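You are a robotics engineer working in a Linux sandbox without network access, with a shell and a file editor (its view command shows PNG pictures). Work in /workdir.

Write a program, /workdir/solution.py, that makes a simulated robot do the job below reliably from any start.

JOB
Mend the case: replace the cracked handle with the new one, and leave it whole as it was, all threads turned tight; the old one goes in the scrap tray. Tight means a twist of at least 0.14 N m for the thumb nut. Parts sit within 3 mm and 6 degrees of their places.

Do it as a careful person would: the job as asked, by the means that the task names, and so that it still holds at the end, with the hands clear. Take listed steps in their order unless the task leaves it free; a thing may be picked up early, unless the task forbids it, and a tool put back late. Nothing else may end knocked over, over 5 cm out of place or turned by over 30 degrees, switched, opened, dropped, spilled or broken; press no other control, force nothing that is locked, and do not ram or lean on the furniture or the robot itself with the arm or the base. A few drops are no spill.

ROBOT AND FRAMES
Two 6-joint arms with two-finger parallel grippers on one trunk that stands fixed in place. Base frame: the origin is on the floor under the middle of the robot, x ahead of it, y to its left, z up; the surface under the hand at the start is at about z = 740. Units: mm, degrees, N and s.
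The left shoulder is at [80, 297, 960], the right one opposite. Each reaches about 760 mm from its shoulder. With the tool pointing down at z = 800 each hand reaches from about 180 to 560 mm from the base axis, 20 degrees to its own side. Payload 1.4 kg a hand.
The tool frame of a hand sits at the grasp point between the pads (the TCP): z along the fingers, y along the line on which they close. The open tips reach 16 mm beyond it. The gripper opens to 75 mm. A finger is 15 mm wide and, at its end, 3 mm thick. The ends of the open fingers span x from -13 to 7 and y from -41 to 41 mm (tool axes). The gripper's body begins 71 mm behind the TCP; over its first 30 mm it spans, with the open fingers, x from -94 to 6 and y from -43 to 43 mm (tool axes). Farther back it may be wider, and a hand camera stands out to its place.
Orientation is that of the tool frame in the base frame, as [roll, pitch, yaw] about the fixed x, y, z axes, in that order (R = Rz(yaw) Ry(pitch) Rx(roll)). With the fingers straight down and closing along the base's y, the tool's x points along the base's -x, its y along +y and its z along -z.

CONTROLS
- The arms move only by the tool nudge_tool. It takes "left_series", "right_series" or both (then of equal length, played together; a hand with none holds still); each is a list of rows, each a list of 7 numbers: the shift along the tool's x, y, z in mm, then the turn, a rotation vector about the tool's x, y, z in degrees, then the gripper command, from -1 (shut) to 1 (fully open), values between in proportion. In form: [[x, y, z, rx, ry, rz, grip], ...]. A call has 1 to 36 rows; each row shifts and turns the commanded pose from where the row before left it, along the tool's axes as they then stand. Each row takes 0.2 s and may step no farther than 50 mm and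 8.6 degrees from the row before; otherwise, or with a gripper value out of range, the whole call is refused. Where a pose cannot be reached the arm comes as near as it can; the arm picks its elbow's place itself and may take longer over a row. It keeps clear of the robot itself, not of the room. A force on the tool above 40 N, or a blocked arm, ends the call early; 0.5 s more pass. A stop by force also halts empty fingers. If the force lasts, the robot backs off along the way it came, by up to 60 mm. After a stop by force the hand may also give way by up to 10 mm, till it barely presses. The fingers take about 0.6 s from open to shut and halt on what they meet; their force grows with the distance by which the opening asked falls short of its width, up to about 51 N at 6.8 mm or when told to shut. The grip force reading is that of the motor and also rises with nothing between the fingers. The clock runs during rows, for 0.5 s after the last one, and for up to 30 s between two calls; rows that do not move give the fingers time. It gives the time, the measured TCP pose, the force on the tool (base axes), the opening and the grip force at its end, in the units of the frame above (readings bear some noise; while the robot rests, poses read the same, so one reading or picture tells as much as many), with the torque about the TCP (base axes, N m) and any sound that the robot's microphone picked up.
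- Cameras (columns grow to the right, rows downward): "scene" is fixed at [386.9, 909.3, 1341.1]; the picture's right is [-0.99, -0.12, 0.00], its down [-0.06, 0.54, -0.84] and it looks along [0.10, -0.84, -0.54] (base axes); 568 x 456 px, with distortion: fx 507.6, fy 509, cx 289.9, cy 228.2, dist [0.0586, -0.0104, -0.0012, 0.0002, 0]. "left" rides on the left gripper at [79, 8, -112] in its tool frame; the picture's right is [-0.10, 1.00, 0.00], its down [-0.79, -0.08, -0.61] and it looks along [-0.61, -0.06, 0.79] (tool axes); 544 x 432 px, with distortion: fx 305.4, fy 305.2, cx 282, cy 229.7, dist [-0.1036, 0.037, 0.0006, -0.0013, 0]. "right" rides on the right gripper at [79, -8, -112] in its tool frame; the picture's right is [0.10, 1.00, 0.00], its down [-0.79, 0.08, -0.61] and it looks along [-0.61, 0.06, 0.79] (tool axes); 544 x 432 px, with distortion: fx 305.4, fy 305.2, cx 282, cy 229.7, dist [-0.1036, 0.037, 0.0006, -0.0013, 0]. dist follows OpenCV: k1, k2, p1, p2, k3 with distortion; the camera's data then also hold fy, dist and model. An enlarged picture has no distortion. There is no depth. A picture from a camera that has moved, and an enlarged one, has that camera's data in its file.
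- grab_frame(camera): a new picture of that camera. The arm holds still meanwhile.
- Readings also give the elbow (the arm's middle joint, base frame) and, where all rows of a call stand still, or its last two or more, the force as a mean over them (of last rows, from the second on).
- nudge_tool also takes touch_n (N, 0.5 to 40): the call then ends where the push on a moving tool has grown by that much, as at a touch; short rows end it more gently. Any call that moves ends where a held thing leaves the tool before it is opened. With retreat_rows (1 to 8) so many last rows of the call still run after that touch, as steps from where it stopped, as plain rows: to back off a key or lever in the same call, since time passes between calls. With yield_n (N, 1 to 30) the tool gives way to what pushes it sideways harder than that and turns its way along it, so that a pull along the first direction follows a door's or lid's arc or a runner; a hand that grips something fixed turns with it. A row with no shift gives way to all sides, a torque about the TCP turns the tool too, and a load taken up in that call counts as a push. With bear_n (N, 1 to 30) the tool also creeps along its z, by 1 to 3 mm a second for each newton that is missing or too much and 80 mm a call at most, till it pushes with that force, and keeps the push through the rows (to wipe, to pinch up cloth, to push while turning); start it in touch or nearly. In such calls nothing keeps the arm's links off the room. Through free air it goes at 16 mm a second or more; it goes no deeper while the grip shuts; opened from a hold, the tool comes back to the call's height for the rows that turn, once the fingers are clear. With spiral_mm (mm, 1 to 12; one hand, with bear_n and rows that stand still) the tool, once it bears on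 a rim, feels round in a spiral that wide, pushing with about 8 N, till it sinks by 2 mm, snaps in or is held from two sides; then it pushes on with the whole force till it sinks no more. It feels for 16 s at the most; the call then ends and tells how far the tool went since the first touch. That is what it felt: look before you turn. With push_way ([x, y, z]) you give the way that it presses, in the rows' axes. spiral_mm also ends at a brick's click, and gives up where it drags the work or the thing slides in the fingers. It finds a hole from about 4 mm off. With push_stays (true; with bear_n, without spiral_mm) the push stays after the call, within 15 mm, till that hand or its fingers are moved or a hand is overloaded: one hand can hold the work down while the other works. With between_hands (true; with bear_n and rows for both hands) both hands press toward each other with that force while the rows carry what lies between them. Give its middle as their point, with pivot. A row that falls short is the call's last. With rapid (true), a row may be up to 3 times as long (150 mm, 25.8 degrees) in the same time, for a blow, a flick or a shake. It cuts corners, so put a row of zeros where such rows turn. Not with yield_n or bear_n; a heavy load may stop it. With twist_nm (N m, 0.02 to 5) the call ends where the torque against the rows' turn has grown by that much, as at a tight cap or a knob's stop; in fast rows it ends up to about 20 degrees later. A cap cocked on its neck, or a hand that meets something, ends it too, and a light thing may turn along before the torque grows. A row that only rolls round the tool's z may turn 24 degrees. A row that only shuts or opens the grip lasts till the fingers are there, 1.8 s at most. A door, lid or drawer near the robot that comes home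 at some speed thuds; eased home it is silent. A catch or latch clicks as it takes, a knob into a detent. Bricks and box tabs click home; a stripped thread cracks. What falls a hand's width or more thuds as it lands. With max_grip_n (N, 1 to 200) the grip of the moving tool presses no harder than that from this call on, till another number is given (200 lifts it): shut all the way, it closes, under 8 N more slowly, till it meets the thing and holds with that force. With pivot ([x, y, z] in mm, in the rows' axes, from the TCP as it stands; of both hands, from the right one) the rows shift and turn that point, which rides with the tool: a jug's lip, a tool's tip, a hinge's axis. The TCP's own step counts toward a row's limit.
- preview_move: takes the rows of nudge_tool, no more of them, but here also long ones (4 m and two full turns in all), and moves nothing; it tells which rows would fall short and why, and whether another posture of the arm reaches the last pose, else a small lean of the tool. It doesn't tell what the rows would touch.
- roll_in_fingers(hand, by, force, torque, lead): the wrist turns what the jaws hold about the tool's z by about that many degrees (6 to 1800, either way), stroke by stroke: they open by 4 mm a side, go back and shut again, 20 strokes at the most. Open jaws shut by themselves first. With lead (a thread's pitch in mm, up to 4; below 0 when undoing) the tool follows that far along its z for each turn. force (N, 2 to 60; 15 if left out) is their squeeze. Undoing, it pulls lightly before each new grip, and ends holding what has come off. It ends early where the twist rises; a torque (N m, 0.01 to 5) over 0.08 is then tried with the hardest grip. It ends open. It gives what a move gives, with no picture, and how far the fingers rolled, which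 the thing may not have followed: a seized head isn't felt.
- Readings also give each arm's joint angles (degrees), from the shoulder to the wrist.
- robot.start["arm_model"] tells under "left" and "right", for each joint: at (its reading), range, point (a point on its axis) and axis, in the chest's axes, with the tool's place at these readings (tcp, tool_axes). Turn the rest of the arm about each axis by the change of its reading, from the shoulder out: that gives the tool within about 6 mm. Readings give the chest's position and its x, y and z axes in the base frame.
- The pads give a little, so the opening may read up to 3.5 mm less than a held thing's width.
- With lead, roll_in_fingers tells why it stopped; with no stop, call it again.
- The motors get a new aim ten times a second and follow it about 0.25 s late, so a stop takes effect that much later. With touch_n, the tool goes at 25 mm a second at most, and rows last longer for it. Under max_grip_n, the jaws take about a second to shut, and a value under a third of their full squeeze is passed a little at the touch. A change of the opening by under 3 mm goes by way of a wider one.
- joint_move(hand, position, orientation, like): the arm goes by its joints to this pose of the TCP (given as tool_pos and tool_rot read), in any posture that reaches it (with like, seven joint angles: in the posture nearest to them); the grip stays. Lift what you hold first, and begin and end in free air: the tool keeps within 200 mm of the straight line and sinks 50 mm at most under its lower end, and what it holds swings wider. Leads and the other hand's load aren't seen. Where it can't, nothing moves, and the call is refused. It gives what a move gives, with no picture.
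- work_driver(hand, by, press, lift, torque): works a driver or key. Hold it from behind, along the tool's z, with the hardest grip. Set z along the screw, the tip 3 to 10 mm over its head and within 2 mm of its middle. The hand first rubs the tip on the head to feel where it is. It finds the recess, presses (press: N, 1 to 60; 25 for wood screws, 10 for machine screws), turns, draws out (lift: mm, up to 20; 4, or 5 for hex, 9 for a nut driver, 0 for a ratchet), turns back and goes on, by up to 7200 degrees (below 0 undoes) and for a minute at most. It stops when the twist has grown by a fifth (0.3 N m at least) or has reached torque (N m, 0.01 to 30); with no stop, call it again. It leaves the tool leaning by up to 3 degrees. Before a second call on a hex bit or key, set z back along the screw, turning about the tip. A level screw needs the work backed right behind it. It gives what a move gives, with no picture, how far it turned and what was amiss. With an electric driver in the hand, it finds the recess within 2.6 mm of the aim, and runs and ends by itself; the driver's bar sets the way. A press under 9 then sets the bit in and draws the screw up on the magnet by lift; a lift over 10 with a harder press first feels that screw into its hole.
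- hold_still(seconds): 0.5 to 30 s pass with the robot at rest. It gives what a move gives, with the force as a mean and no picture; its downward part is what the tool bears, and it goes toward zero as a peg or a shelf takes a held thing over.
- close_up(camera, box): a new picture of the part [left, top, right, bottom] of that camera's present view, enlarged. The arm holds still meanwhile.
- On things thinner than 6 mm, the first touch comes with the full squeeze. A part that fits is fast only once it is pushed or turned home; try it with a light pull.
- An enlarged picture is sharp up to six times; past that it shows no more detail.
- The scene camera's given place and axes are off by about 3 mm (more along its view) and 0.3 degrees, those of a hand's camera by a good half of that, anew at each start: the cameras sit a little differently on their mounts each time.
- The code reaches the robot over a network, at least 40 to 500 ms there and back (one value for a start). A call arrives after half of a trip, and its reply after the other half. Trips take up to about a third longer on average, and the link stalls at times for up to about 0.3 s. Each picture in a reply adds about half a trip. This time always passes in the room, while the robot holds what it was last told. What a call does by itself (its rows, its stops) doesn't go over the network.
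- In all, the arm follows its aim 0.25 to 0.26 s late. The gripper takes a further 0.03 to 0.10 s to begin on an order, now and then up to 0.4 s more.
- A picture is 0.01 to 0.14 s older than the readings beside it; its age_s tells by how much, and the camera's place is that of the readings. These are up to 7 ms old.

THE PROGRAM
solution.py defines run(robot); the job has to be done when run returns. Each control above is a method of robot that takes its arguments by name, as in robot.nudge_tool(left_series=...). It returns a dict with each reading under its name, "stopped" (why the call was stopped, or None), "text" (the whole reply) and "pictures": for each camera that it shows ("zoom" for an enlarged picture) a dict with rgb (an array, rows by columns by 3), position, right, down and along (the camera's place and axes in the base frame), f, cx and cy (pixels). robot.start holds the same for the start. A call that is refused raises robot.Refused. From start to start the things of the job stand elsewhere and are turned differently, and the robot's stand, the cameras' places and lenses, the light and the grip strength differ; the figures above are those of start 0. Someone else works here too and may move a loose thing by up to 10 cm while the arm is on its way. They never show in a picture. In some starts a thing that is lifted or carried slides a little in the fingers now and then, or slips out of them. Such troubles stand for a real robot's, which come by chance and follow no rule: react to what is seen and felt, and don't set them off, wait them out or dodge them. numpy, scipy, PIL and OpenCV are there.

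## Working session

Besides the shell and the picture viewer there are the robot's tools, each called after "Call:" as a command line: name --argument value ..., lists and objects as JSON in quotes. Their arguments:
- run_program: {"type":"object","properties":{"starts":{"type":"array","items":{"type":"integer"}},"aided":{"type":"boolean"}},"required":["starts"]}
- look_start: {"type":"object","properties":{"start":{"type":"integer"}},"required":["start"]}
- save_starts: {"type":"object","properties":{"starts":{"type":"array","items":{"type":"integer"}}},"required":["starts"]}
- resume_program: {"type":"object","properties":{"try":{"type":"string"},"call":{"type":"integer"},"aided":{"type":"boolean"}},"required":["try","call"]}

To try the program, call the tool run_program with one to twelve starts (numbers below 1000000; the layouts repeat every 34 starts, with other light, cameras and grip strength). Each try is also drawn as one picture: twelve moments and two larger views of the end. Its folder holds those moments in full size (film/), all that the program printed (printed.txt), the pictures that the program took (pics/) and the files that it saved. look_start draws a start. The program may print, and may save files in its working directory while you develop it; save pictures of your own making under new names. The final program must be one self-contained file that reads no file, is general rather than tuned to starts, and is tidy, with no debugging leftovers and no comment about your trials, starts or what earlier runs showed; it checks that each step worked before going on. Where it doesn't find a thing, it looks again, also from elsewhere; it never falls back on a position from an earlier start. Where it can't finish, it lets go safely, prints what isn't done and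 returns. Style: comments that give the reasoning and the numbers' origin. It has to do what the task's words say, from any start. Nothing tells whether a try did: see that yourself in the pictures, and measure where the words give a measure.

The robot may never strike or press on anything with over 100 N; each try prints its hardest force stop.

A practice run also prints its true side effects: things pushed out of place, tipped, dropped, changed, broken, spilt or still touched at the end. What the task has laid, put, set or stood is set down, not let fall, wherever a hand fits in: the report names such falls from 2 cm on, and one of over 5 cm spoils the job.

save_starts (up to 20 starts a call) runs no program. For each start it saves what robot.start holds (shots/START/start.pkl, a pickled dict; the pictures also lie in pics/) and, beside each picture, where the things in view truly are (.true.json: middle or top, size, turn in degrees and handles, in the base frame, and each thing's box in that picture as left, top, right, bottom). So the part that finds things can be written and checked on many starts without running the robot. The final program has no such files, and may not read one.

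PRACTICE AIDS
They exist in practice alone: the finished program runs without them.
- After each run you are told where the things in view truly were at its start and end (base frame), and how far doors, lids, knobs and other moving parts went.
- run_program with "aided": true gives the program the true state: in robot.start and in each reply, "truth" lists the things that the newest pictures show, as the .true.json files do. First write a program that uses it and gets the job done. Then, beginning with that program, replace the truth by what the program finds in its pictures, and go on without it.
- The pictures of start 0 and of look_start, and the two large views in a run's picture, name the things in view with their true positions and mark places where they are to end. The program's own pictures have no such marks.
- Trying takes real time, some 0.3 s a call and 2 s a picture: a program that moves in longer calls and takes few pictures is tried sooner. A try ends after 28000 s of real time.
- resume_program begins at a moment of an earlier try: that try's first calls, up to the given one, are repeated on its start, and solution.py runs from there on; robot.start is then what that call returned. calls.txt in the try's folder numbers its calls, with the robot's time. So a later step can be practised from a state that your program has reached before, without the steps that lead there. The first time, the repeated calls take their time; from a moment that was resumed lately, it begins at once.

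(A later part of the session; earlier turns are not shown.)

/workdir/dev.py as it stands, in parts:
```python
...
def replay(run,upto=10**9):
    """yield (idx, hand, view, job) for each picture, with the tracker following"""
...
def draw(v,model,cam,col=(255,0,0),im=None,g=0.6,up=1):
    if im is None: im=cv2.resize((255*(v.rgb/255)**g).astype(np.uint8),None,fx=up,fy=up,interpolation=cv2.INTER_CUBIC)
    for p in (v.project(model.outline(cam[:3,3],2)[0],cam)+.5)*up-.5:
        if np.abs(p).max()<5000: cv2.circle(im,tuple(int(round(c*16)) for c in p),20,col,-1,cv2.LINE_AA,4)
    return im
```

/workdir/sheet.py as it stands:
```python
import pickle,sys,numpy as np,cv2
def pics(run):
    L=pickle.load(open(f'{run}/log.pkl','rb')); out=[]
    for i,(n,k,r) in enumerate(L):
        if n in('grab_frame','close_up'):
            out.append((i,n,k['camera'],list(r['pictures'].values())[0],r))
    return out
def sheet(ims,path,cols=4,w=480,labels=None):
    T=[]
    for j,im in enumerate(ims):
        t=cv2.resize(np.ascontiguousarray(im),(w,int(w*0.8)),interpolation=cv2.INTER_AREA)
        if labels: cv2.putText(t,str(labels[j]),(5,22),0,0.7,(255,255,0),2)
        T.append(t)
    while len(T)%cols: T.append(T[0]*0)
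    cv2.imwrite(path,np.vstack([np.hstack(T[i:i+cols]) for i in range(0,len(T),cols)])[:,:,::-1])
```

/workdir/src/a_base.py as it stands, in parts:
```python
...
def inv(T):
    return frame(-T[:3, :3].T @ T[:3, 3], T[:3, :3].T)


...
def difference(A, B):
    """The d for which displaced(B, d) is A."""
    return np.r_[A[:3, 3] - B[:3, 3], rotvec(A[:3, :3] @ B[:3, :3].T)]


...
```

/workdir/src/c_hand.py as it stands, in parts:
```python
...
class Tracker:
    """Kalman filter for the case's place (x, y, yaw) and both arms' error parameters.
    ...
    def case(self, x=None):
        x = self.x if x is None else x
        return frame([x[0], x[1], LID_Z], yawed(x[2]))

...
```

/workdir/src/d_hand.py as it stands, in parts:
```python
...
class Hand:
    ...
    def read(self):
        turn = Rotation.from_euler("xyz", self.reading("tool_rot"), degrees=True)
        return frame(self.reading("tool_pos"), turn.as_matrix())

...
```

View /workdir/v/a.png

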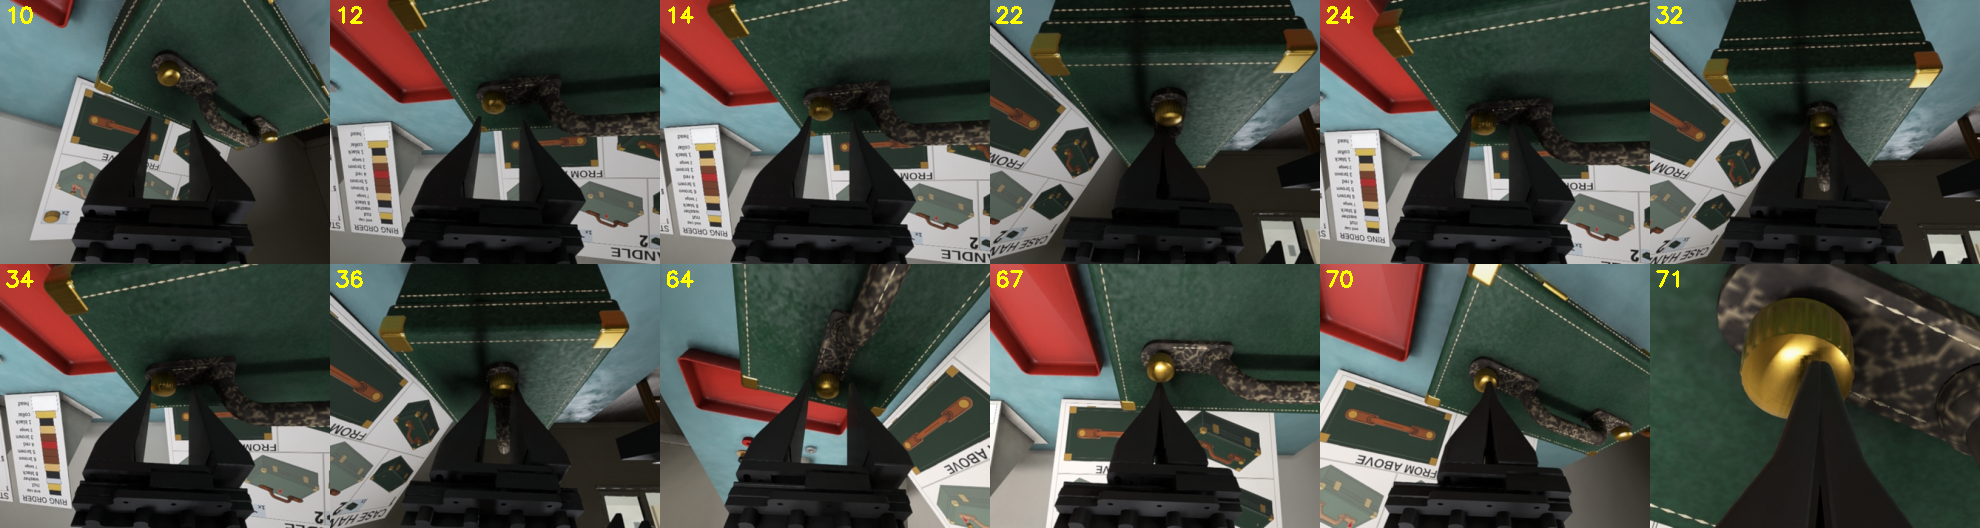

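View /workdir/runs/011_start14/film.png

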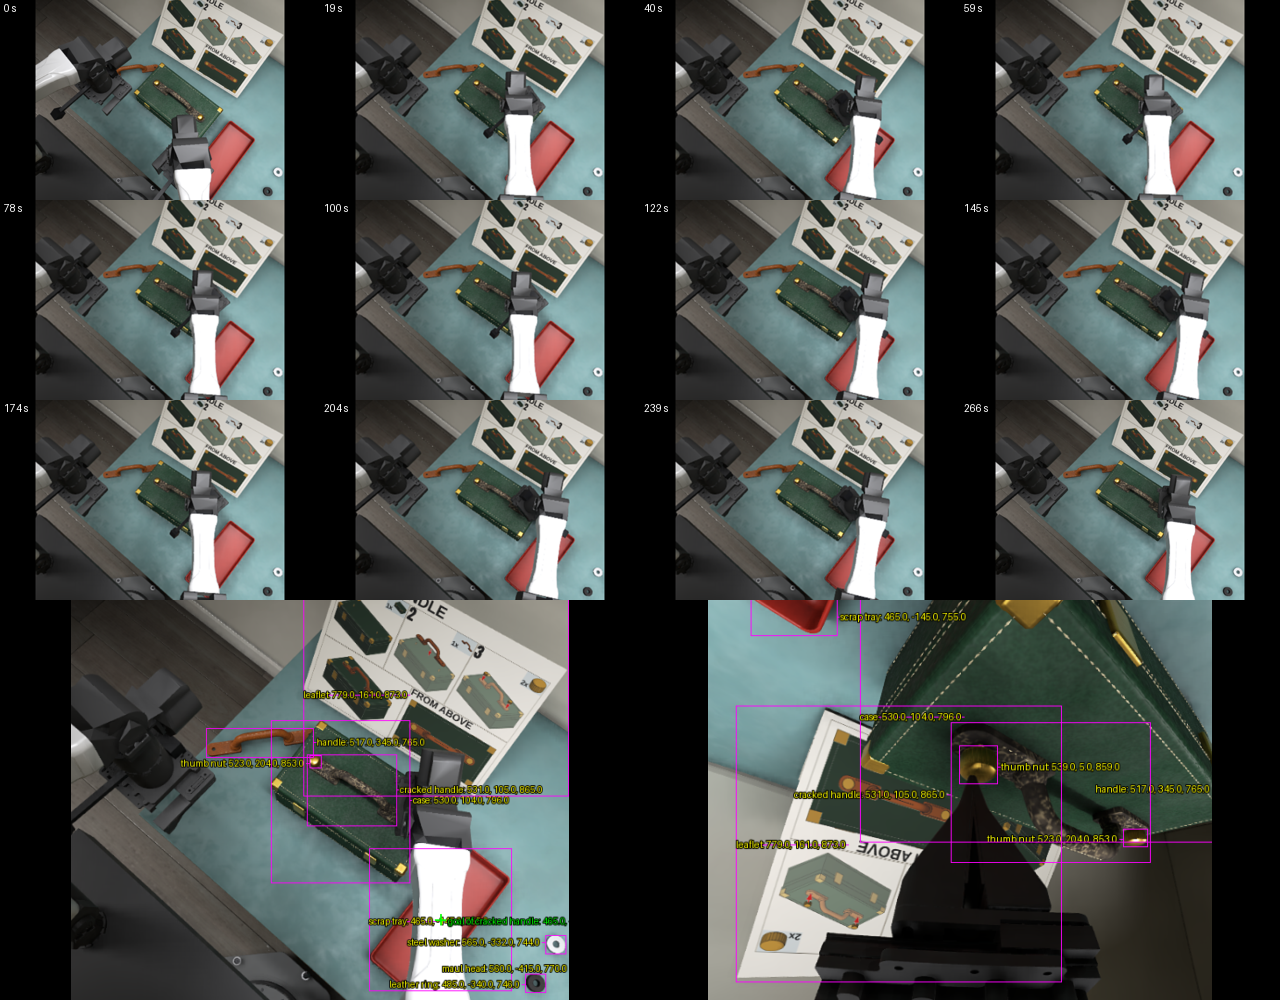

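```bash
cd /workdir; cat > t6.py <<'E'
exec(open('dev.py').read())
om=Tracker.measure
def m(self,hand,view,reaches,place=None):
    c,res=om(self,hand,view,reaches,place); prior,J,S,d,after=res
    if place is None or c: print('    ',c,'d',d,'sd',np.sqrt(np.diag(S)),'mah %.0f'%(d@np.linalg.solve(S,d)))
    return c,res
Tracker.measure=m
ims=[]
for i,h,v,j in replay('runs/011_start14',25):
    print(i,h.name,v.seams,j.tracker.x[:3],difference(h.pose,h.read),h.mount[:3,3],j.tracker.x[j.tracker.part[h.name]][:9])
    ims.append(draw(v,Tracker.SEAMS,inv(j.tracker.case())@v.pose))
sheet(ims,'v/a.png',4,480)
E
python t6.py
```

```text
     82 d [ -6.34 -19.5   -1.76   1.    -0.93   2.23] sd [60.4  96.27  6.56  2.74  2.47 15.39] mah 0
     37 d [-5.39 -4.39 -1.53  1.   -0.87 -0.78] sd [60.62 91.34  6.56  2.74  2.46 15.39] mah 0
     82 d [-5.48 -3.57 -1.74  1.01 -0.93  2.23] sd [60.63 96.44  6.56  2.74  2.47 15.39] mah 0
     82 d [ -7.   -20.56  -1.75   1.03  -0.9   -0.77] sd [60.39 96.13  6.56  2.74  2.46 15.39] mah 0
4 left 82 [517.67 107.53   0.63] [ 2.12  2.85 -0.18  1.03 -0.9  -0.15] [  76.18    8.32 -108.42] [ 0.01  0.03  0.03 -0.14  1.22 -0.5   0.01  0.01 -0.  ]
     68 d [-7.6  -1.25 -0.43 -2.4   1.64 -3.23] sd [12.16 12.32  6.57  2.75  2.46  4.63] mah 2
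     68 d [22.6  13.99 -0.55 -2.33  2.06 -0.2 ] sd [ 80.38 104.8    6.57   2.75   2.46  15.7 ] mah 2
     24 d [-1.51  1.32 -3.31 -2.8  -1.24 -3.69] sd [12.16 12.32  6.57  2.75  2.46  4.63] mah 2
     25 d [ 8.55 18.76 -2.21 -2.81  0.28 -0.59] sd [80.7  98.88  6.57  2.75  2.46 15.7 ] mah 1
     61 d [-5.93  2.64 -2.48 -1.39  1.66 -2.42] sd [12.16 12.32  6.57  2.75  2.46  4.63] mah 1
     59 d [ 9.18 24.09 -1.2  -2.04  1.65 -2.94] sd [ 80.43 102.46   6.57   2.75   2.46  15.7 ] mah 1
     25 d [-0.59  1.87 -1.92 -1.45 -0.98 -2.62] sd [12.16 12.32  6.57  2.75  2.46  4.63] mah 1
     23 d [ 2.72 10.5  -1.72 -2.19  0.24 -0.17] sd [77.99 97.84  6.57  2.75  2.46 15.7 ] mah 1
     68 d [-7.26 -0.66 -0.51 -2.46  1.67 -3.28] sd [12.16 12.32  6.57  2.75  2.46  4.63] mah 2
8 right 68 [516.37 114.91   2.5 ] [-4.61 -9.76 -3.79 -2.44  1.58 -1.35] [  79.68   -8.52 -111.44] [-0.21  0.15  0.3   2.26  1.02  0.88  0.06  0.06  0.07]
     23 d [ 9.13 -3.89 -2.06  0.4   0.54  0.87] sd [6.13 6.94 4.35 0.64 1.37 0.57] mah 4
10 right 23 [512.31 113.72   2.  ] [ -3.6  -12.55 -10.47  -1.72   2.76  -1.15] [  79.68   -8.52 -111.44] [-0.78  0.29  0.51  2.16  0.02  0.54 -0.01  0.08  0.03]
     0 d [ 0.  0. -0.  0.  0.  0.] sd [3.61 5.   3.01 0.52 0.65 0.35] mah 0
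     16 d [ 5.2   6.49 -3.78  0.43  0.98  0.34] sd [3.61 5.   3.01 0.52 0.65 0.35] mah 3
     17 d [ 4.22  4.09 -0.6   0.19  0.16 -2.06] sd [62.59 70.61  3.01  0.51  0.66 15.  ] mah 0
     16 d [ 5.21  6.49 -3.78  0.43  0.98  0.34] sd [3.61 5.   3.01 0.52 0.65 0.35] mah 3
     16 d [-5.2  -9.68 -0.68  0.21  0.17  3.92] sd [61.7  69.32  3.01  0.53  0.64 15.  ] mah 0
     16 d [ 5.2   6.5  -3.79  0.43  0.98  0.34] sd [3.61 5.   3.01 0.52 0.65 0.35] mah 3
     16 d [ 5.2   6.5  -3.78  0.42  0.98  0.34] sd [3.61 5.   3.01 0.52 0.65 0.35] mah 3
     17 d [19.97  4.43 -0.53  0.19  0.15 -2.05] sd [62.61 72.86  3.01  0.51  0.66 15.  ] mah 0
     16 d [ 5.21  6.49 -3.78  0.43  0.98  0.34] sd [3.61 5.   3.01 0.52 0.65 0.35] mah 3
12 right 0 [512.31 113.72   2.  ] [ -3.12 -13.77  -8.9   -1.79   2.46  -1.14] [  79.68   -8.52 -111.44] [-0.78  0.29  0.51  2.16  0.02  0.54 -0.01  0.08  0.03]
     0 d [ 2.37  2.97 -3.25  0.21  0.56  0.15] sd [3.55 5.   3.   0.53 0.66 0.35] mah 2
     16 d [ 5.39  6.86 -2.78  0.34  1.04  0.4 ] sd [3.55 5.   3.   0.53 0.66 0.35] mah 4
     15 d [ 1.18  3.55 -0.59  0.19  0.16 -1.86] sd [62.51 69.98  3.    0.52  0.67 15.  ] mah 0
     21 d [ 9.14  6.48 -3.15  0.33  1.37  0.22] sd [3.55 5.   3.   0.53 0.66 0.35] mah 8
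     16 d [ 5.39  6.86 -2.77  0.34  1.04  0.4 ] sd [3.55 5.   3.   0.53 0.66 0.35] mah 4
     16 d [ 5.39  6.85 -2.77  0.34  1.04  0.4 ] sd [3.55 5.   3.   0.53 0.66 0.35] mah 4
     15 d [16.89  3.89 -0.51  0.19  0.15 -1.85] sd [62.53 72.18  3.    0.52  0.67 15.  ] mah 0
     16 d [ 5.39  6.86 -2.78  0.34  1.04  0.4 ] sd [3.55 5.   3.   0.53 0.66 0.35] mah 4
14 right 0 [512.31 113.72   2.  ] [ -3.24 -13.89  -9.05  -1.78   2.46  -1.15] [  79.68   -8.52 -111.44] [-0.78  0.29  0.51  2.16  0.02  0.54 -0.01  0.08  0.03]
     0 d [-1.21 -1.73  1.09  0.05 -0.41 -0.06] sd [3.17 5.68 3.87 0.74 1.66 0.37] mah 0
22 right 0 [512.31 113.72   2.  ] [ -4.35 -12.08  -9.76  -1.73   2.86  -1.14] [  79.68   -8.52 -111.44] [-0.78  0.29  0.51  2.16  0.02  0.54 -0.01  0.08  0.03]
     0 d [ 2.07  2.27 -2.56  0.26  0.44  0.1 ] sd [3.52 4.88 2.99 0.51 0.65 0.35] mah 1
     21 d [ 8.82  8.24 -0.66  0.29  1.2   0.24] sd [3.52 4.88 2.99 0.51 0.65 0.35] mah 8
     23 d [ 5.78 -6.64 -3.64  0.53  0.98  0.41] sd [62.17 68.96  2.99  0.51  0.65 15.  ] mah 3
24 right 0 [512.31 113.72   2.  ] [ -3.45 -14.    -8.8   -1.8    2.45  -1.14] [  79.68   -8.52 -111.44] [-0.78  0.29  0.51  2.16  0.02  0.54 -0.01  0.08  0.03]
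```

View /workdir/v/a.png

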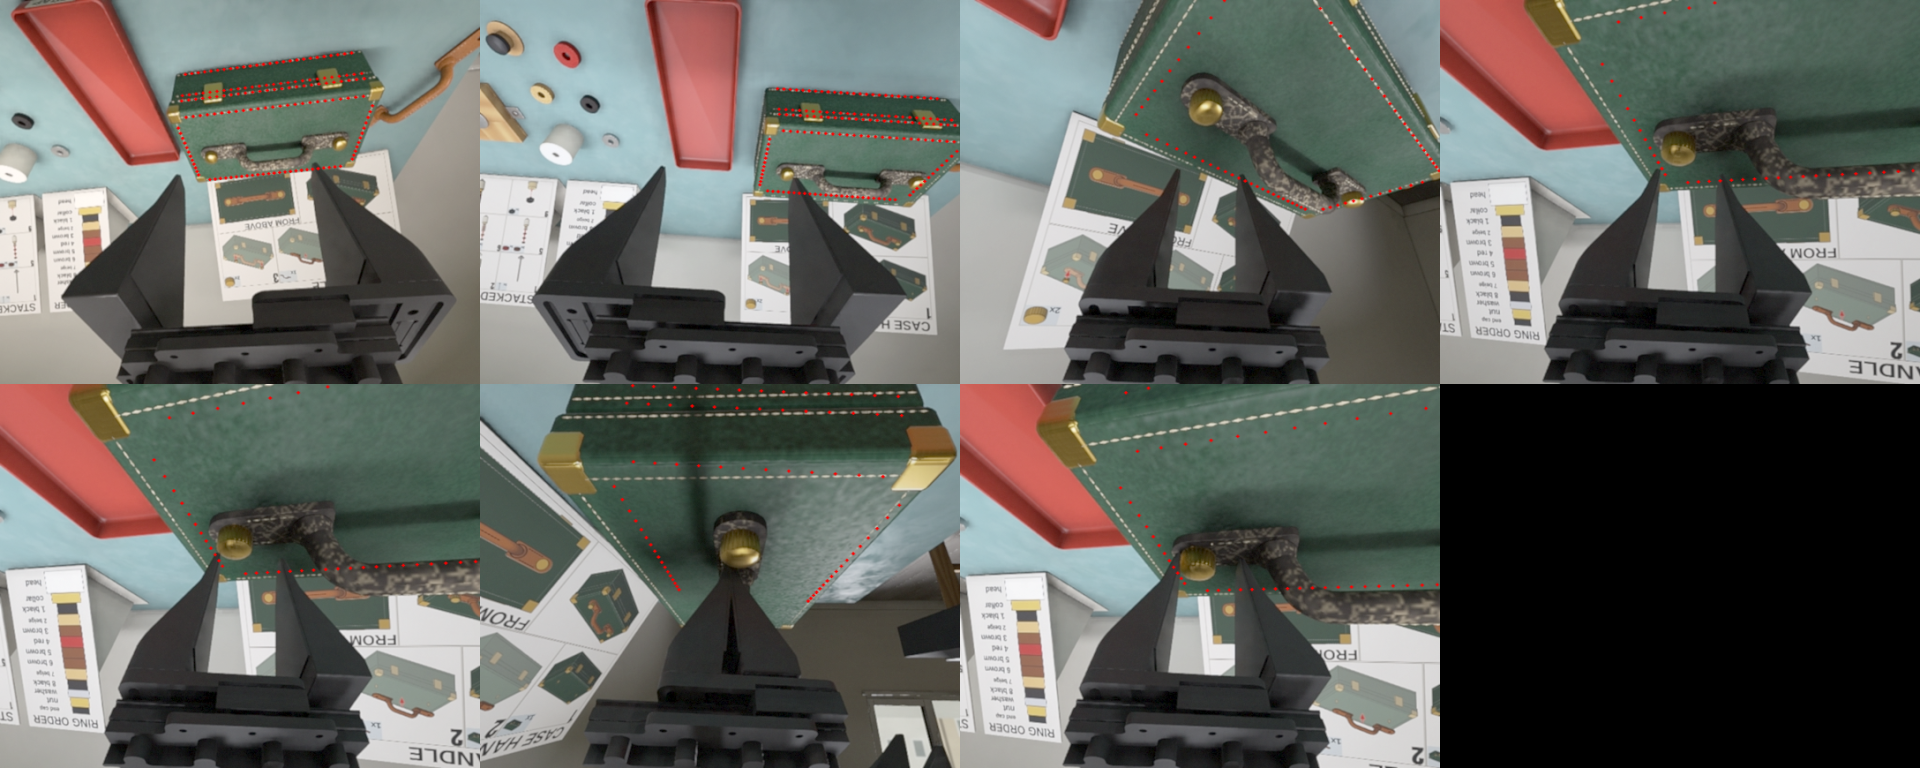

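```bash
cd /workdir && cat src/a_base.py src/b_view.py
```

```text
import cv2
import numpy as np
from scipy.spatial.transform import Rotation

HANDS = ("left", "right")
SIDE = {"left": 1, "right": -1}          # sign of y on each hand's own side
TABLE_Z = 740.0
LID_Z = 838.8
STITCH_X, STITCH_Y = 70.8, 135.8
WALL_X, WALL_Y = 78.8, 143.8
WALL_SEAMS = (-25.6, -37.4, -89.8)
STUD_Y = 100.0
OPEN = 75.0
FOOT = 7.2
DOWN = np.diag([-1.0, 1.0, -1.0])        # fingers down, camera on the robot's side


def rot(rotvec_deg):
    return cv2.Rodrigues(np.radians(np.asarray(rotvec_deg, float)))[0]


def rotvec(R):
    return Rotation.from_matrix(R).as_rotvec(degrees=True)


def frame(p=(0, 0, 0), R=None):
    T = np.eye(4)
    T[:3, 3] = p
    if R is not None:
        T[:3, :3] = R
    return T


def inv(T):
    return frame(-T[:3, :3].T @ T[:3, 3], T[:3, :3].T)


def apply(T, points):
    return np.asarray(points, float) @ T[:3, :3].T + T[:3, 3]


def displaced(T, d):
    """T shifted by d[:3] and turned by d[3:] about its own origin (outer axes)."""
    return frame(T[:3, 3] + d[:3], rot(d[3:]) @ T[:3, :3])


def difference(A, B):
    """The d for which displaced(B, d) is A."""
    return np.r_[A[:3, 3] - B[:3, 3], rotvec(A[:3, :3] @ B[:3, :3].T)]


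def yawed(deg):
    return rot([0, 0, deg])


def unit(v):
    return v / np.linalg.norm(v, axis=-1, keepdims=True)


class Arm:
    """Kinematics of one arm from robot.start, with a model of its errors."""
    JOINTS = [0, 1, 3, 4, 5, 6]           # the third of the seven readings is a dummy
    ERROR_SD = np.r_[0.7, 0.7, 0.9, 2.0, 2.5, 3.5, 0.4, 0.4, 0.8, 2, 2, 2, 0.3, 0.3, 1.5, 1.5, 1.5, 0.4, 0.4]

    def __init__(self, start, hand):
        model, chest = start["arm_model"][hand], np.array(start["chest position"])
        self.at = np.array(model["at"])[self.JOINTS]
        self.axes = unit(np.array(model["axis"])[self.JOINTS])
        self.points = np.array(model["point"])[self.JOINTS] + chest
        self.limits = np.array(model["range"], float)[self.JOINTS]
        self.limits[2, 0] = 22.0              # the elbow is straight, and weak, at 14 degrees
        self.tool = frame(np.array(model["tcp"]) + chest,
                          Rotation.from_matrix(np.array(model["tool_axes"]).T).as_matrix())

    def forward(self, q):
        """Tool pose, and each joint's axis and point, at the joint angles q."""
        T, axes, points = np.eye(4), np.empty((6, 3)), np.empty((6, 3))
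        for i, (axis, point) in enumerate(zip(self.axes, self.points)):
            axes[i], points[i] = T[:3, :3] @ axis, apply(T, point)
            R = rot(axis * (q[i] - self.at[i]))
            T = T @ frame(point - R @ point, R)
        return T @ self.tool, axes, points

    def guess(self, T):
        """Rough joint angles for a pose with the fingers more or less down."""
        x, y = T[:2, 3] - self.points[0, :2]
        swing, heading = np.degrees([np.arctan2(y, x), np.arctan2(-T[0, 1], T[1, 1])])
        sense = np.sign(self.axes[0, 2])      # the arms are mirror images
        return np.array([sense * swing, 35, 85, 55, 90, sense * ((swing - heading + 180) % 360 - 180)])

    def inverse(self, T, q):
        """Joint angles for T near q, and how far (deg) they stay inside the limits."""
        weight = np.r_[1, 1, 1, 3.5, 3.5, 3.5]       # 1 degree moves the wrist by 3.5 mm
        q = np.array(q, float)
        for _ in range(30):
            now, axes, points = self.forward(q)
            miss = difference(T, now) * weight
            if np.linalg.norm(miss) < 0.05:
                return q, min((q - self.limits[:, 0]).min(), (self.limits[:, 1] - q).min())
            J = np.vstack([np.radians(np.cross(axes, now[:3, 3] - points)).T, axes.T]) * weight[:, None]
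            step = np.linalg.solve(J.T @ J + 0.005 * np.eye(6), J.T @ miss)
            q += step * min(1.0, 20 / np.abs(step).max())
            q[2] = max(q[2], 16.0)
        return q, -np.linalg.norm(miss)

    def true_pose(self, read, q, e):
        """Where the tool truly is when it reads `read`, given the error parameters e."""
        ideal, _, points = self.forward(q)
        lever = np.linalg.norm((points[4] - points[1:4])[:, :2], axis=1) / 300
        offsets = e[:6] + np.r_[0, e[6:9] * lever, 0, 0]
        T = read @ inv(ideal) @ self.forward(q + offsets)[0]
        stand = frame(points[0] + e[9:12], rot([e[12], e[13], 0])) @ frame(-points[0])
        return stand @ T @ frame(e[14:17], rot([e[17], e[18], 0]))


# ---------------------------------------------------------------- pictures

class View:
    """An undistorted picture with the pose of its camera (x right, y down, z along)."""

    def __init__(self, picture, pose):
        self.rgb = np.asarray(picture["rgb"], np.float32)
        self.f, self.centre = picture["f"], np.array([picture["cx"], picture["cy"]])
        self.pose = pose

    def project(self, points, pose=None):
        local = apply(inv(self.pose if pose is None else pose), points)
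        return local[..., :2] / np.maximum(local[..., 2:], 1.0) * self.f + self.centre

    def inside(self, pixels, border=4):
        size = np.array(self.rgb.shape[1::-1])
        return ((pixels > border) & (pixels < size - 1 - border)).all(-1)

    def sample(self, pixels, image=None, border=cv2.BORDER_REPLICATE):
        image = self.rgb if image is None else image
        flat = pixels.reshape(len(pixels), -1, 2).astype(np.float32)
        values = cv2.remap(image, flat, None, cv2.INTER_LINEAR, borderMode=border)
        return values.reshape(pixels.shape[:-1] + image.shape[2:])

    def on_level(self, pixels, z):
        """The points at height z that the pixels show."""
        flat = (np.asarray(pixels, float) - self.centre) / self.f
        rays = np.concatenate([flat, np.ones_like(flat[..., :1])], -1) @ self.pose[:3, :3].T
        return self.pose[:3, 3] + rays * (z - self.pose[2, 3]) / np.minimum(rays[..., 2:], -1e-3)


def camera_pose(picture):
    axes = np.array([picture["right"], picture["down"], picture["along"]]).T
    return frame(picture["position"], Rotation.from_matrix(axes).as_matrix())


# Colours are told by ratios, with room for each camera's cast and gain.
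def green(rgb):
    return (rgb[..., 1] > 1.08 * rgb[..., 0]) & (rgb[..., 1] > rgb[..., 2])


def darkness(rgb):
    return -np.log(rgb.mean(-1) + 15)


def segments(corners, spacing):
    """Cut a polyline into pieces about `spacing` long: their middles and half vectors."""
    middles, halves = [], []
    for a, b in zip(np.array(corners[:-1], float), np.array(corners[1:], float)):
        count = max(round(np.linalg.norm(b - a) / spacing), 1)
        middles += [a + (b - a) * (i + 0.5) / count for i in range(count)]
        halves += [(b - a) / count / 2] * count
    return np.array(middles), np.array(halves)


def step_edge(level, least):
    """In each row of `level`, where it falls most steeply, and whether by `least` or more."""
    fall = (level[:, :-12] + level[:, 3:-9] - level[:, 9:-3] - level[:, 12:]) / 2
    rows, peak = np.arange(len(level)), fall.argmax(1)
    near = level[rows[:, None], peak[:, None] + np.arange(13)]
    slope = np.clip(near[:, :-1] - near[:, 1:], 1e-6, None) ** 2
    return peak + slope @ np.arange(0.5, 12) / slope.sum(1), fall[rows, peak] > least


class Seams:
    """The case's stitched seams: pale thread on green leather, in the lid's frame."""

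    def __init__(self):
        seams = []
        for s in (1, -1):
            seams.append(([s * STITCH_X, -124, 0], [s * STITCH_X, 124, 0], [0, 0, 1]))
            seams.append(([-59, s * STITCH_Y, 0], [59, s * STITCH_Y, 0], [0, 0, 1]))
            for z in WALL_SEAMS:
                seams.append(([s * WALL_X, -130, z], [s * WALL_X, 130, z], [s, 0, 0]))
                seams.append(([-65, s * WALL_Y, z], [65, s * WALL_Y, z], [0, s, 0]))
        # Pieces of 10 mm bridge the gaps between the stitches.
        pieces = [segments(seam[:2], 10) for seam in seams]
        self.points, self.halves = (np.vstack(part) for part in zip(*pieces))
        self.normals = np.vstack([[seam[2]] * len(piece[0]) for seam, piece in zip(seams, pieces)])

    def outline(self, eye, reach):
        seen = (unit(eye - self.points) * self.normals).sum(1) > 0.3
        if reach > 5:                         # the walls' seams lie close enough to be mixed up
            seen &= self.normals[:, 2] > 0
        return self.points[seen], self.halves[seen], np.cross(self.halves, self.normals)[seen]

    def candidates(self, view, around, span):
        """Where the lid's rectangle of seams may lie, from the thread seen in the picture."""
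        ground = cv2.medianBlur(view.rgb.astype(np.uint8), 7).astype(np.float32)
        leather = (ground[..., 1] > 1.2 * ground[..., 0]) & (ground[..., 1] > 1.08 * ground[..., 2])
        thread = leather & (view.rgb[..., 0] - ground[..., 0] > 0.4 * (ground[..., 0] + 20))
        image = np.minimum(cv2.GaussianBlur(thread.astype(np.float32), (0, 0), 2.5), 0.1)
        points = self.points[self.normals[:, 2] > 0]
        return search(view, image, points, np.ones(len(points)), around, span, np.arange(-30, 31, 3), 5)

    def locate(self, profile):
        before, middle, after = profile[:, :-12], profile[:, 6:-6], profile[:, 12:]
        ground = np.maximum(before[..., 0], after[..., 0])
        ridge = (middle[..., 0] - ground) / (ground + 20) * (green(before) & green(after))
        rows, peak = np.arange(len(profile)), ridge.argmax(1)
        near = profile[rows[:, None], peak[:, None] + np.arange(3, 10), 0] - ground[rows, peak, None]
        near = np.clip(near, 1e-6, None)
        return peak + near @ np.arange(3, 10) / near.sum(1), ridge[rows, peak] > 0.25


class Fingers:
    """The outline of the open fingers' ends, in the tool's frame."""
    # Measured on pictures of the gripper: x, y outward from the pad, z.
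    PAD = [(7, 0, 16), (-4.6, 0, 16), (-11.1, 0, 9), (-18.6, 0, 0), (-28.1, 0, -15)]
    BACK = [(6.8, 2.6, 13), (6.8, 6.1, -7)]

    def __init__(self):
        self.parts = []
        for s in (1, -1):
            for line, outward in ((self.PAD, [-1, -1, 1]), (self.BACK, [0, 1, 0])):
                points, halves = segments((np.array(line) + [0, OPEN / 2, 0]) * [1, s, 1], 2.5)
                self.parts.append((points, halves, np.tile(np.array(outward) * [1, s, 1], (len(points), 1))))

    def outline(self, eye, reach):
        return [np.vstack(part) for part in zip(*self.parts)]

    def locate(self, profile):
        return step_edge(darkness(profile), 0.25)


class Solids:
    """A thing made of convex parts (their corners), known by its colour against all else."""

    def __init__(self, parts, level, least, spacing):
        self.parts, self.level, self.least, self.spacing = parts, level, least, spacing

    def outline(self, eye, reach):
        along = unit(np.vstack(self.parts).mean(0) - eye)
        axes = np.linalg.svd(along[None])[2][1:]

        def flat(points):
            return ((points - eye) @ axes.T / ((points - eye) @ along)[:, None] * 1000).astype(np.float32)

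        rims = [part[cv2.convexHull(flat(part), returnPoints=False)[:, 0]] for part in self.parts]
        result = []
        for rim in rims:
            points, halves = segments(np.vstack([rim, rim[:1]]), self.spacing)
            # Pieces seen end on give no direction; those in front of another part, no edge.
            clear = np.linalg.norm(np.cross(halves, unit(points - eye)), axis=1) > 0.12 * self.spacing
            for other in rims:
                if other is not rim:
                    contour = flat(other)
                    clear &= np.array([cv2.pointPolygonTest(contour, p.tolist(), True) < -2 for p in flat(points)])
            result.append((points[clear], halves[clear], points[clear] - rim.mean(0)))
        return [np.vstack(part) for part in zip(*result)]

    def locate(self, profile):
        return step_edge(self.level(profile), self.least)


def ring(radius, z, count=24):
    angles = np.linspace(0, 2 * np.pi, count, endpoint=False)
    return np.stack([radius * np.cos(angles), radius * np.sin(angles), np.full(count, z)], 1)


def brassiness(rgb):
    r, g, b = np.moveaxis(np.log(rgb + 6), -1, 0)
    return np.clip(np.minimum(r - b, 1.5 * (g - b)), 0, 0.9)


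NUT_PROFILE = [(10, 0), (10, 10), (8.3, 12), (5, 13.4), (1, 14)]
NUT = Solids([np.vstack([ring(r, z) for r, z in NUT_PROFILE])], brassiness, 0.25, 2.5)


def match(view, model, camera, reach):
    """Look up to `reach` pixels across the model's outline for where the picture shows it."""
    points, halves, outward = model.outline(camera[:3, 3], reach)
    pixels = view.project(points, camera)
    seen = view.inside(pixels)
    points, halves, outward, pixels = points[seen], halves[seen], outward[seen], pixels[seen]
    if len(points) == 0:
        return points, pixels, pixels
    run = view.project(points[:, None] + halves[:, None] * np.linspace(-1, 1, 15)[:, None], camera)
    across = unit(run[:, -1] - run[:, 0])[:, ::-1] * [-1, 1]
    across *= np.sign(((view.project(points + 0.1 * outward, camera) - pixels) * across).sum(1))[:, None]
    steps = np.arange(-reach - 3, reach + 3.01, 0.5)
    index, good = model.locate(view.sample(run[:, :, None] + across[:, None, None] * steps[:, None]).mean(1))
    return points[good], (pixels + across * (steps[0] + 0.5 * index)[:, None])[good], across[good]


def fit(views, model, cameras, covariance, reaches, start=None, noise=0.4):
    """Fit parameters d, whose prior is 0 with this covariance, to the model's outline.

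    cameras(d) gives each view's camera in the model's frame; `noise` is in pixels.
    Returns d, its covariance and the model's points that were found in their places.
    """
    information = np.linalg.inv(covariance)
    d = np.zeros(len(covariance)) if start is None else np.array(start, float)
    for reach in reaches:
        found = [match(view, model, camera, reach) for view, camera in zip(views, cameras(d))]

        def misses(change):
            return np.concatenate([((view.project(points, camera) - pixels) * across).sum(1)
                                   for view, camera, (points, pixels, across) in zip(views, cameras(change), found)])

        J = np.stack([misses(d + 0.01 * step) - misses(d) for step in np.eye(len(d))], 1) / 0.01
        for scale in np.geomspace(max(reach / 2, noise), 0.7 * noise, 6):
            miss = misses(d)                  # outliers are weighted out ever more firmly
            weight = 1 / (1 + (miss / scale) ** 2) ** 2 / max(scale, noise) ** 2
            H = J.T @ (J * weight[:, None]) + information
            d = d - np.linalg.solve(H, J.T @ (weight * miss) + information @ d)
    return d, np.linalg.inv(H), np.vstack([points for points, _, _ in found])[np.abs(misses(d)) < 1.2 * noise]


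def search(view, image, points, weights, around, span, turns, count=3):
    """Slide and turn weighted model points over a feature image; the best places (frames)."""
    shifts = np.arange(-span, span + 1, 4.0)
    grid = np.stack(np.meshgrid(shifts, shifts, [0.0], indexing="ij"), -1).reshape(-1, 3) + around[:3, 3]
    scores = np.stack([
        view.sample(view.project(grid[:, None] + points @ (yawed(turn) @ around[:3, :3]).T),
                    image, cv2.BORDER_CONSTANT) @ weights for turn in turns], 1)
    places = []
    for _ in range(count):
        where, turn = np.unravel_index(scores.argmax(), scores.shape)
        places.append(frame(grid[where], yawed(turns[turn]) @ around[:3, :3]))
        scores[np.linalg.norm(grid - grid[where], axis=1) < 15] = -np.inf
    return places
```

```bash
cd /workdir && cat src/c_hand.py src/d_hand.py
```

```text
# ---------------------------------------------------------------- where the hands are

class Tracker:
    """Kalman filter for the case's place (x, y, yaw) and both arms' error parameters.

    The arms' readings are off by millimetres and degrees, but every picture of the
    case's seams tells where the camera truly is.  All that follows is relative to the
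    case, so an error common to the case and both arms does no harm.
    """
    PLAY_SD = np.r_[0.7, 0.7, 0.7, 0.25, 0.25, 0.25]     # what the error model leaves over
    SEAMS = Seams()

    def __init__(self, start):
        self.arms = {hand: Arm(start, hand) for hand in HANDS}
        n = len(Arm.ERROR_SD)
        self.part = {"left": slice(3, 3 + n), "right": slice(3 + n, 3 + 2 * n)}
        self.x = np.r_[450.0, 50, 0, np.zeros(2 * n)]     # the middle of the workspace
        self.P = np.diag(np.r_[0, 0, 0, Arm.ERROR_SD, Arm.ERROR_SD] ** 2)
        self.play = {hand: np.zeros(6) for hand in HANDS}
        self.found = False

    def case(self, x=None):
        x = self.x if x is None else x
        return frame([x[0], x[1], LID_Z], yawed(x[2]))

    def loosen(self, mm, degrees):
        self.P[:3, :3] += np.diag([mm ** 2, mm ** 2, degrees ** 2])

    def tool(self, hand, read, q):
        return displaced(self.arms[hand].true_pose(read, q, self.x[self.part[hand]]), self.play[hand])

    def expect(self, hand):
        """The camera's expected pose in the case's frame, its Jacobian and its covariance."""
        read, q, part = hand.read, hand.q, self.part[hand.name]

        def camera(x, play):
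            return inv(self.case(x)) @ displaced(hand.arm.true_pose(read, q, x[part]), play) @ hand.mount

        still, steps = np.zeros(6), 0.01 * np.eye(len(self.x))
        prior, J = camera(self.x, still), np.zeros((6, len(self.x)))
        for i in np.r_[0:3, part]:
            J[:, i] = difference(camera(self.x + steps[i], still), prior) / 0.01
        G = np.stack([difference(camera(self.x, 0.01 * step), prior) / 0.01 for step in np.eye(6)], 1)
        return prior, J, J @ self.P @ J.T + G * self.PLAY_SD ** 2 @ G.T

    def measure(self, hand, view, reaches, place=None):
        """Fit the seams, from the expected place of the case or from the one given."""
        prior, J, S = self.expect(hand)
        start = None if place is None else difference(inv(place) @ view.pose, prior)
        d, after, found = fit([view], self.SEAMS, lambda d: [displaced(prior, d)], S, reaches, start)
        # Only lid seams that run both ways fix a new place; one seam can confirm an old one.
        lid = found[found[:, 2] == 0]
        long_ones = (np.abs(lid[:, 0]) == STITCH_X).sum()
        sound = len(lid) >= 10 and (place is None or min(long_ones, len(lid) - long_ones) >= 3)
        plausible = d @ np.linalg.solve(S, d) < 40
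        return len(found) * (sound and plausible), (prior, J, S, d, after)

    def absorb(self, hand, view, prior, J, S, d, after):
        gain = self.P @ J.T @ np.linalg.inv(S)
        self.x = self.x + gain @ d
        self.P = self.P - gain @ (S - after) @ gain.T
        view.pose = self.case() @ displaced(prior, d)
        modelled = hand.arm.true_pose(hand.read, hand.q, self.x[self.part[hand.name]])
        self.play[hand.name] = difference(view.pose @ inv(hand.mount), modelled)
        self.found = True

    def follow(self, hand, view):
        """Take in a picture in which the case is about where it is expected."""
        count, result = self.measure(hand, view, (10, 4, 2))
        if count:
            self.absorb(hand, view, *result)
        return count

    def find(self, hand, view):
        """Search a picture for the case: at a hand's first look, or after it was moved."""
        x, P, best = self.x, self.P, (0,)
        for place in self.SEAMS.candidates(view, self.case(), 160):
            for moved in (False, True)[not self.found:]:
                self.x, self.P = x.copy(), P.copy()
                if moved:
                    self.x[:3] = *place[:2, 3], rotvec(place[:3, :3])[2]
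                    self.loosen(60, 15)
                count, result = self.measure(hand, view, (12, 6, 3, 2), place)
                if count > 1.1 * best[0]:
                    best = count, result, self.x, self.P
        self.x, self.P = x, P
        if best[0] < 35:
            return 0
        self.x, self.P = best[2:]
        self.absorb(hand, view, *best[1])
        return best[0]


class Trouble(Exception):
    """A step could not be done; the text says which."""


class Hand:
    """One arm, moved in true coordinates as the tracker knows them."""

    def __init__(self, job, name):
        self.job, self.tracker, self.name, self.side = job, job.tracker, name, SIDE[name]
        self.arm = self.tracker.arms[name]
        self.opening = OPEN
        self.aim = self.read                  # the commanded pose, as the arm would read it
        self.mount = inv(self.read) @ camera_pose(job.readings["pictures"][name])
        self.lens = {key: job.readings["pictures"][name][key] for key in ("f", "cx", "cy")}
        self.ready = False                    # has it seen the case and its own fingers?

    def reading(self, what):
        return self.job.readings[f"{self.name}_{what}"]

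    @property
    def read(self):
        turn = Rotation.from_euler("xyz", self.reading("tool_rot"), degrees=True)
        return frame(self.reading("tool_pos"), turn.as_matrix())

    @property
    def q(self):
        return np.array(self.reading("joint angles"))[Arm.JOINTS]

    @property
    def pose(self):
        return self.tracker.tool(self.name, self.read, self.q)

    @property
    def gap(self):
        return self.reading("finger_gap")

    def to_read(self, target):
        """What the arm has to read for the tool to be truly at target, and its margin there."""
        read, q = displaced(target, difference(self.read, self.pose)), self.arm.guess(target)
        for _ in range(3):
            q, margin = self.arm.inverse(read, q)
            if margin < -30:
                break
            read = displaced(read, difference(target, self.tracker.tool(self.name, read, q)))
        return read, margin

    def margin(self, *targets):
        return min(self.to_read(target)[1] for target in targets)

    def row(self, step=np.zeros(6)):
        return [*map(float, step), 2 * self.opening / OPEN - 1]

    def rows(self, reads, mm, degrees):
        """Rows that lead the command through these poses in steps of at most this size."""
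        rows, now = [], self.aim
        for goal in reads:
            d = difference(goal, now)
            count = int(max(np.linalg.norm(d[:3]) / mm, np.linalg.norm(d[3:]) / degrees)) + 1
            for _ in range(count):
                rows.append(self.row((d.reshape(2, 3) / count @ now[:3, :3]).ravel()))
                now = displaced(now, d / count)
        return rows

    def play(self, rows, **options):
        """Run rows; True if all of them ran."""
        for first in range(0, len(rows), 36):
            reply = self.job.call("nudge_tool", **{f"{self.name}_series": rows[first:first + 36]}, **options)
            if reply["stopped"] or "out of reach" in reply["text"]:
                self.aim = self.read          # the command now starts from where the arm got to
                return False
            for row in rows[first:first + 36]:
                self.aim = self.aim @ frame(row[:3], rot(row[3:6]))
        return True

    def move(self, *targets, mm=30, degrees=8, **options):
        return self.play(self.rows([self.to_read(target)[0] for target in targets], mm, degrees), **options)

    def fly(self, *targets, **options):
        """A move through free air, whose end also tells how far the arm rests off its command."""
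        done = self.move(*targets, **options)
        self.aim = displaced(self.aim, 0.5 * difference(self.read, self.aim))
        return done

    def land(self, target, mm=(1.2, 1.2, 1.2), tries=6):
        """Nudge the tool, against the joints' friction, till it rests at the target."""
        for _ in range(tries):
            miss = difference(target, self.pose)
            if (np.abs(miss[:3]) < mm).all():
                return True
            self.play(self.rows([displaced(self.aim, 0.7 * miss)], 10, 4))
        return False

    def shift(self, vector, mm=10, **options):
        return self.play(self.rows([displaced(self.aim, np.r_[vector, 0, 0, 0])], mm, 4), **options)

    def grip(self, opening, **options):
        self.opening = opening
        self.play([self.row()], **options)
        return self.gap

    def picture(self, box=(0, 0, 544, 432)):
        reply = self.job.call("close_up", camera=self.name, box=[int(v) for v in box])
        return View(reply["pictures"]["zoom"], self.pose @ self.mount)

    def zoom(self, centre, radius):
        """An enlarged picture of a ball in the room."""
        x, y, z = apply(inv(self.pose @ self.mount), centre)
        lens = self.lens
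        half = np.clip(lens["f"] * radius / z, 46, 215)       # pictures stay sharp up to six times
        u = np.clip(lens["cx"] + lens["f"] * x / z, 1.25 * half, 544 - 1.25 * half)
        v = np.clip(lens["cy"] + lens["f"] * y / z, half, 432 - half)
        return self.picture((u - 1.25 * half, v - half, u + 1.25 * half, v + half))

    def calibrate(self):
        """Find the camera's place on the gripper, up to 4 mm off, from the open fingers' outline."""
        view = self.picture((150, 130, 410, 338))
        d, _, found = fit([view], Fingers(), lambda d: [displaced(self.mount, np.r_[d, 0, 0, 0])],
                          np.eye(3) * 6, (20, 8, 3), noise=0.8)
        if min((found[:, 1] > 0).sum(), (found[:, 1] < 0).sum()) < 14:
            return False
        self.mount = displaced(self.mount, np.r_[d, 0, 0, 0])
        return True

    def look(self):
        """Take a picture and learn from the case's seams; the view, and whether they were seen."""
        view = self.picture()
        view.seams = (self.ready and self.tracker.follow(self, view)) or self.tracker.find(self, view)
        return view
```

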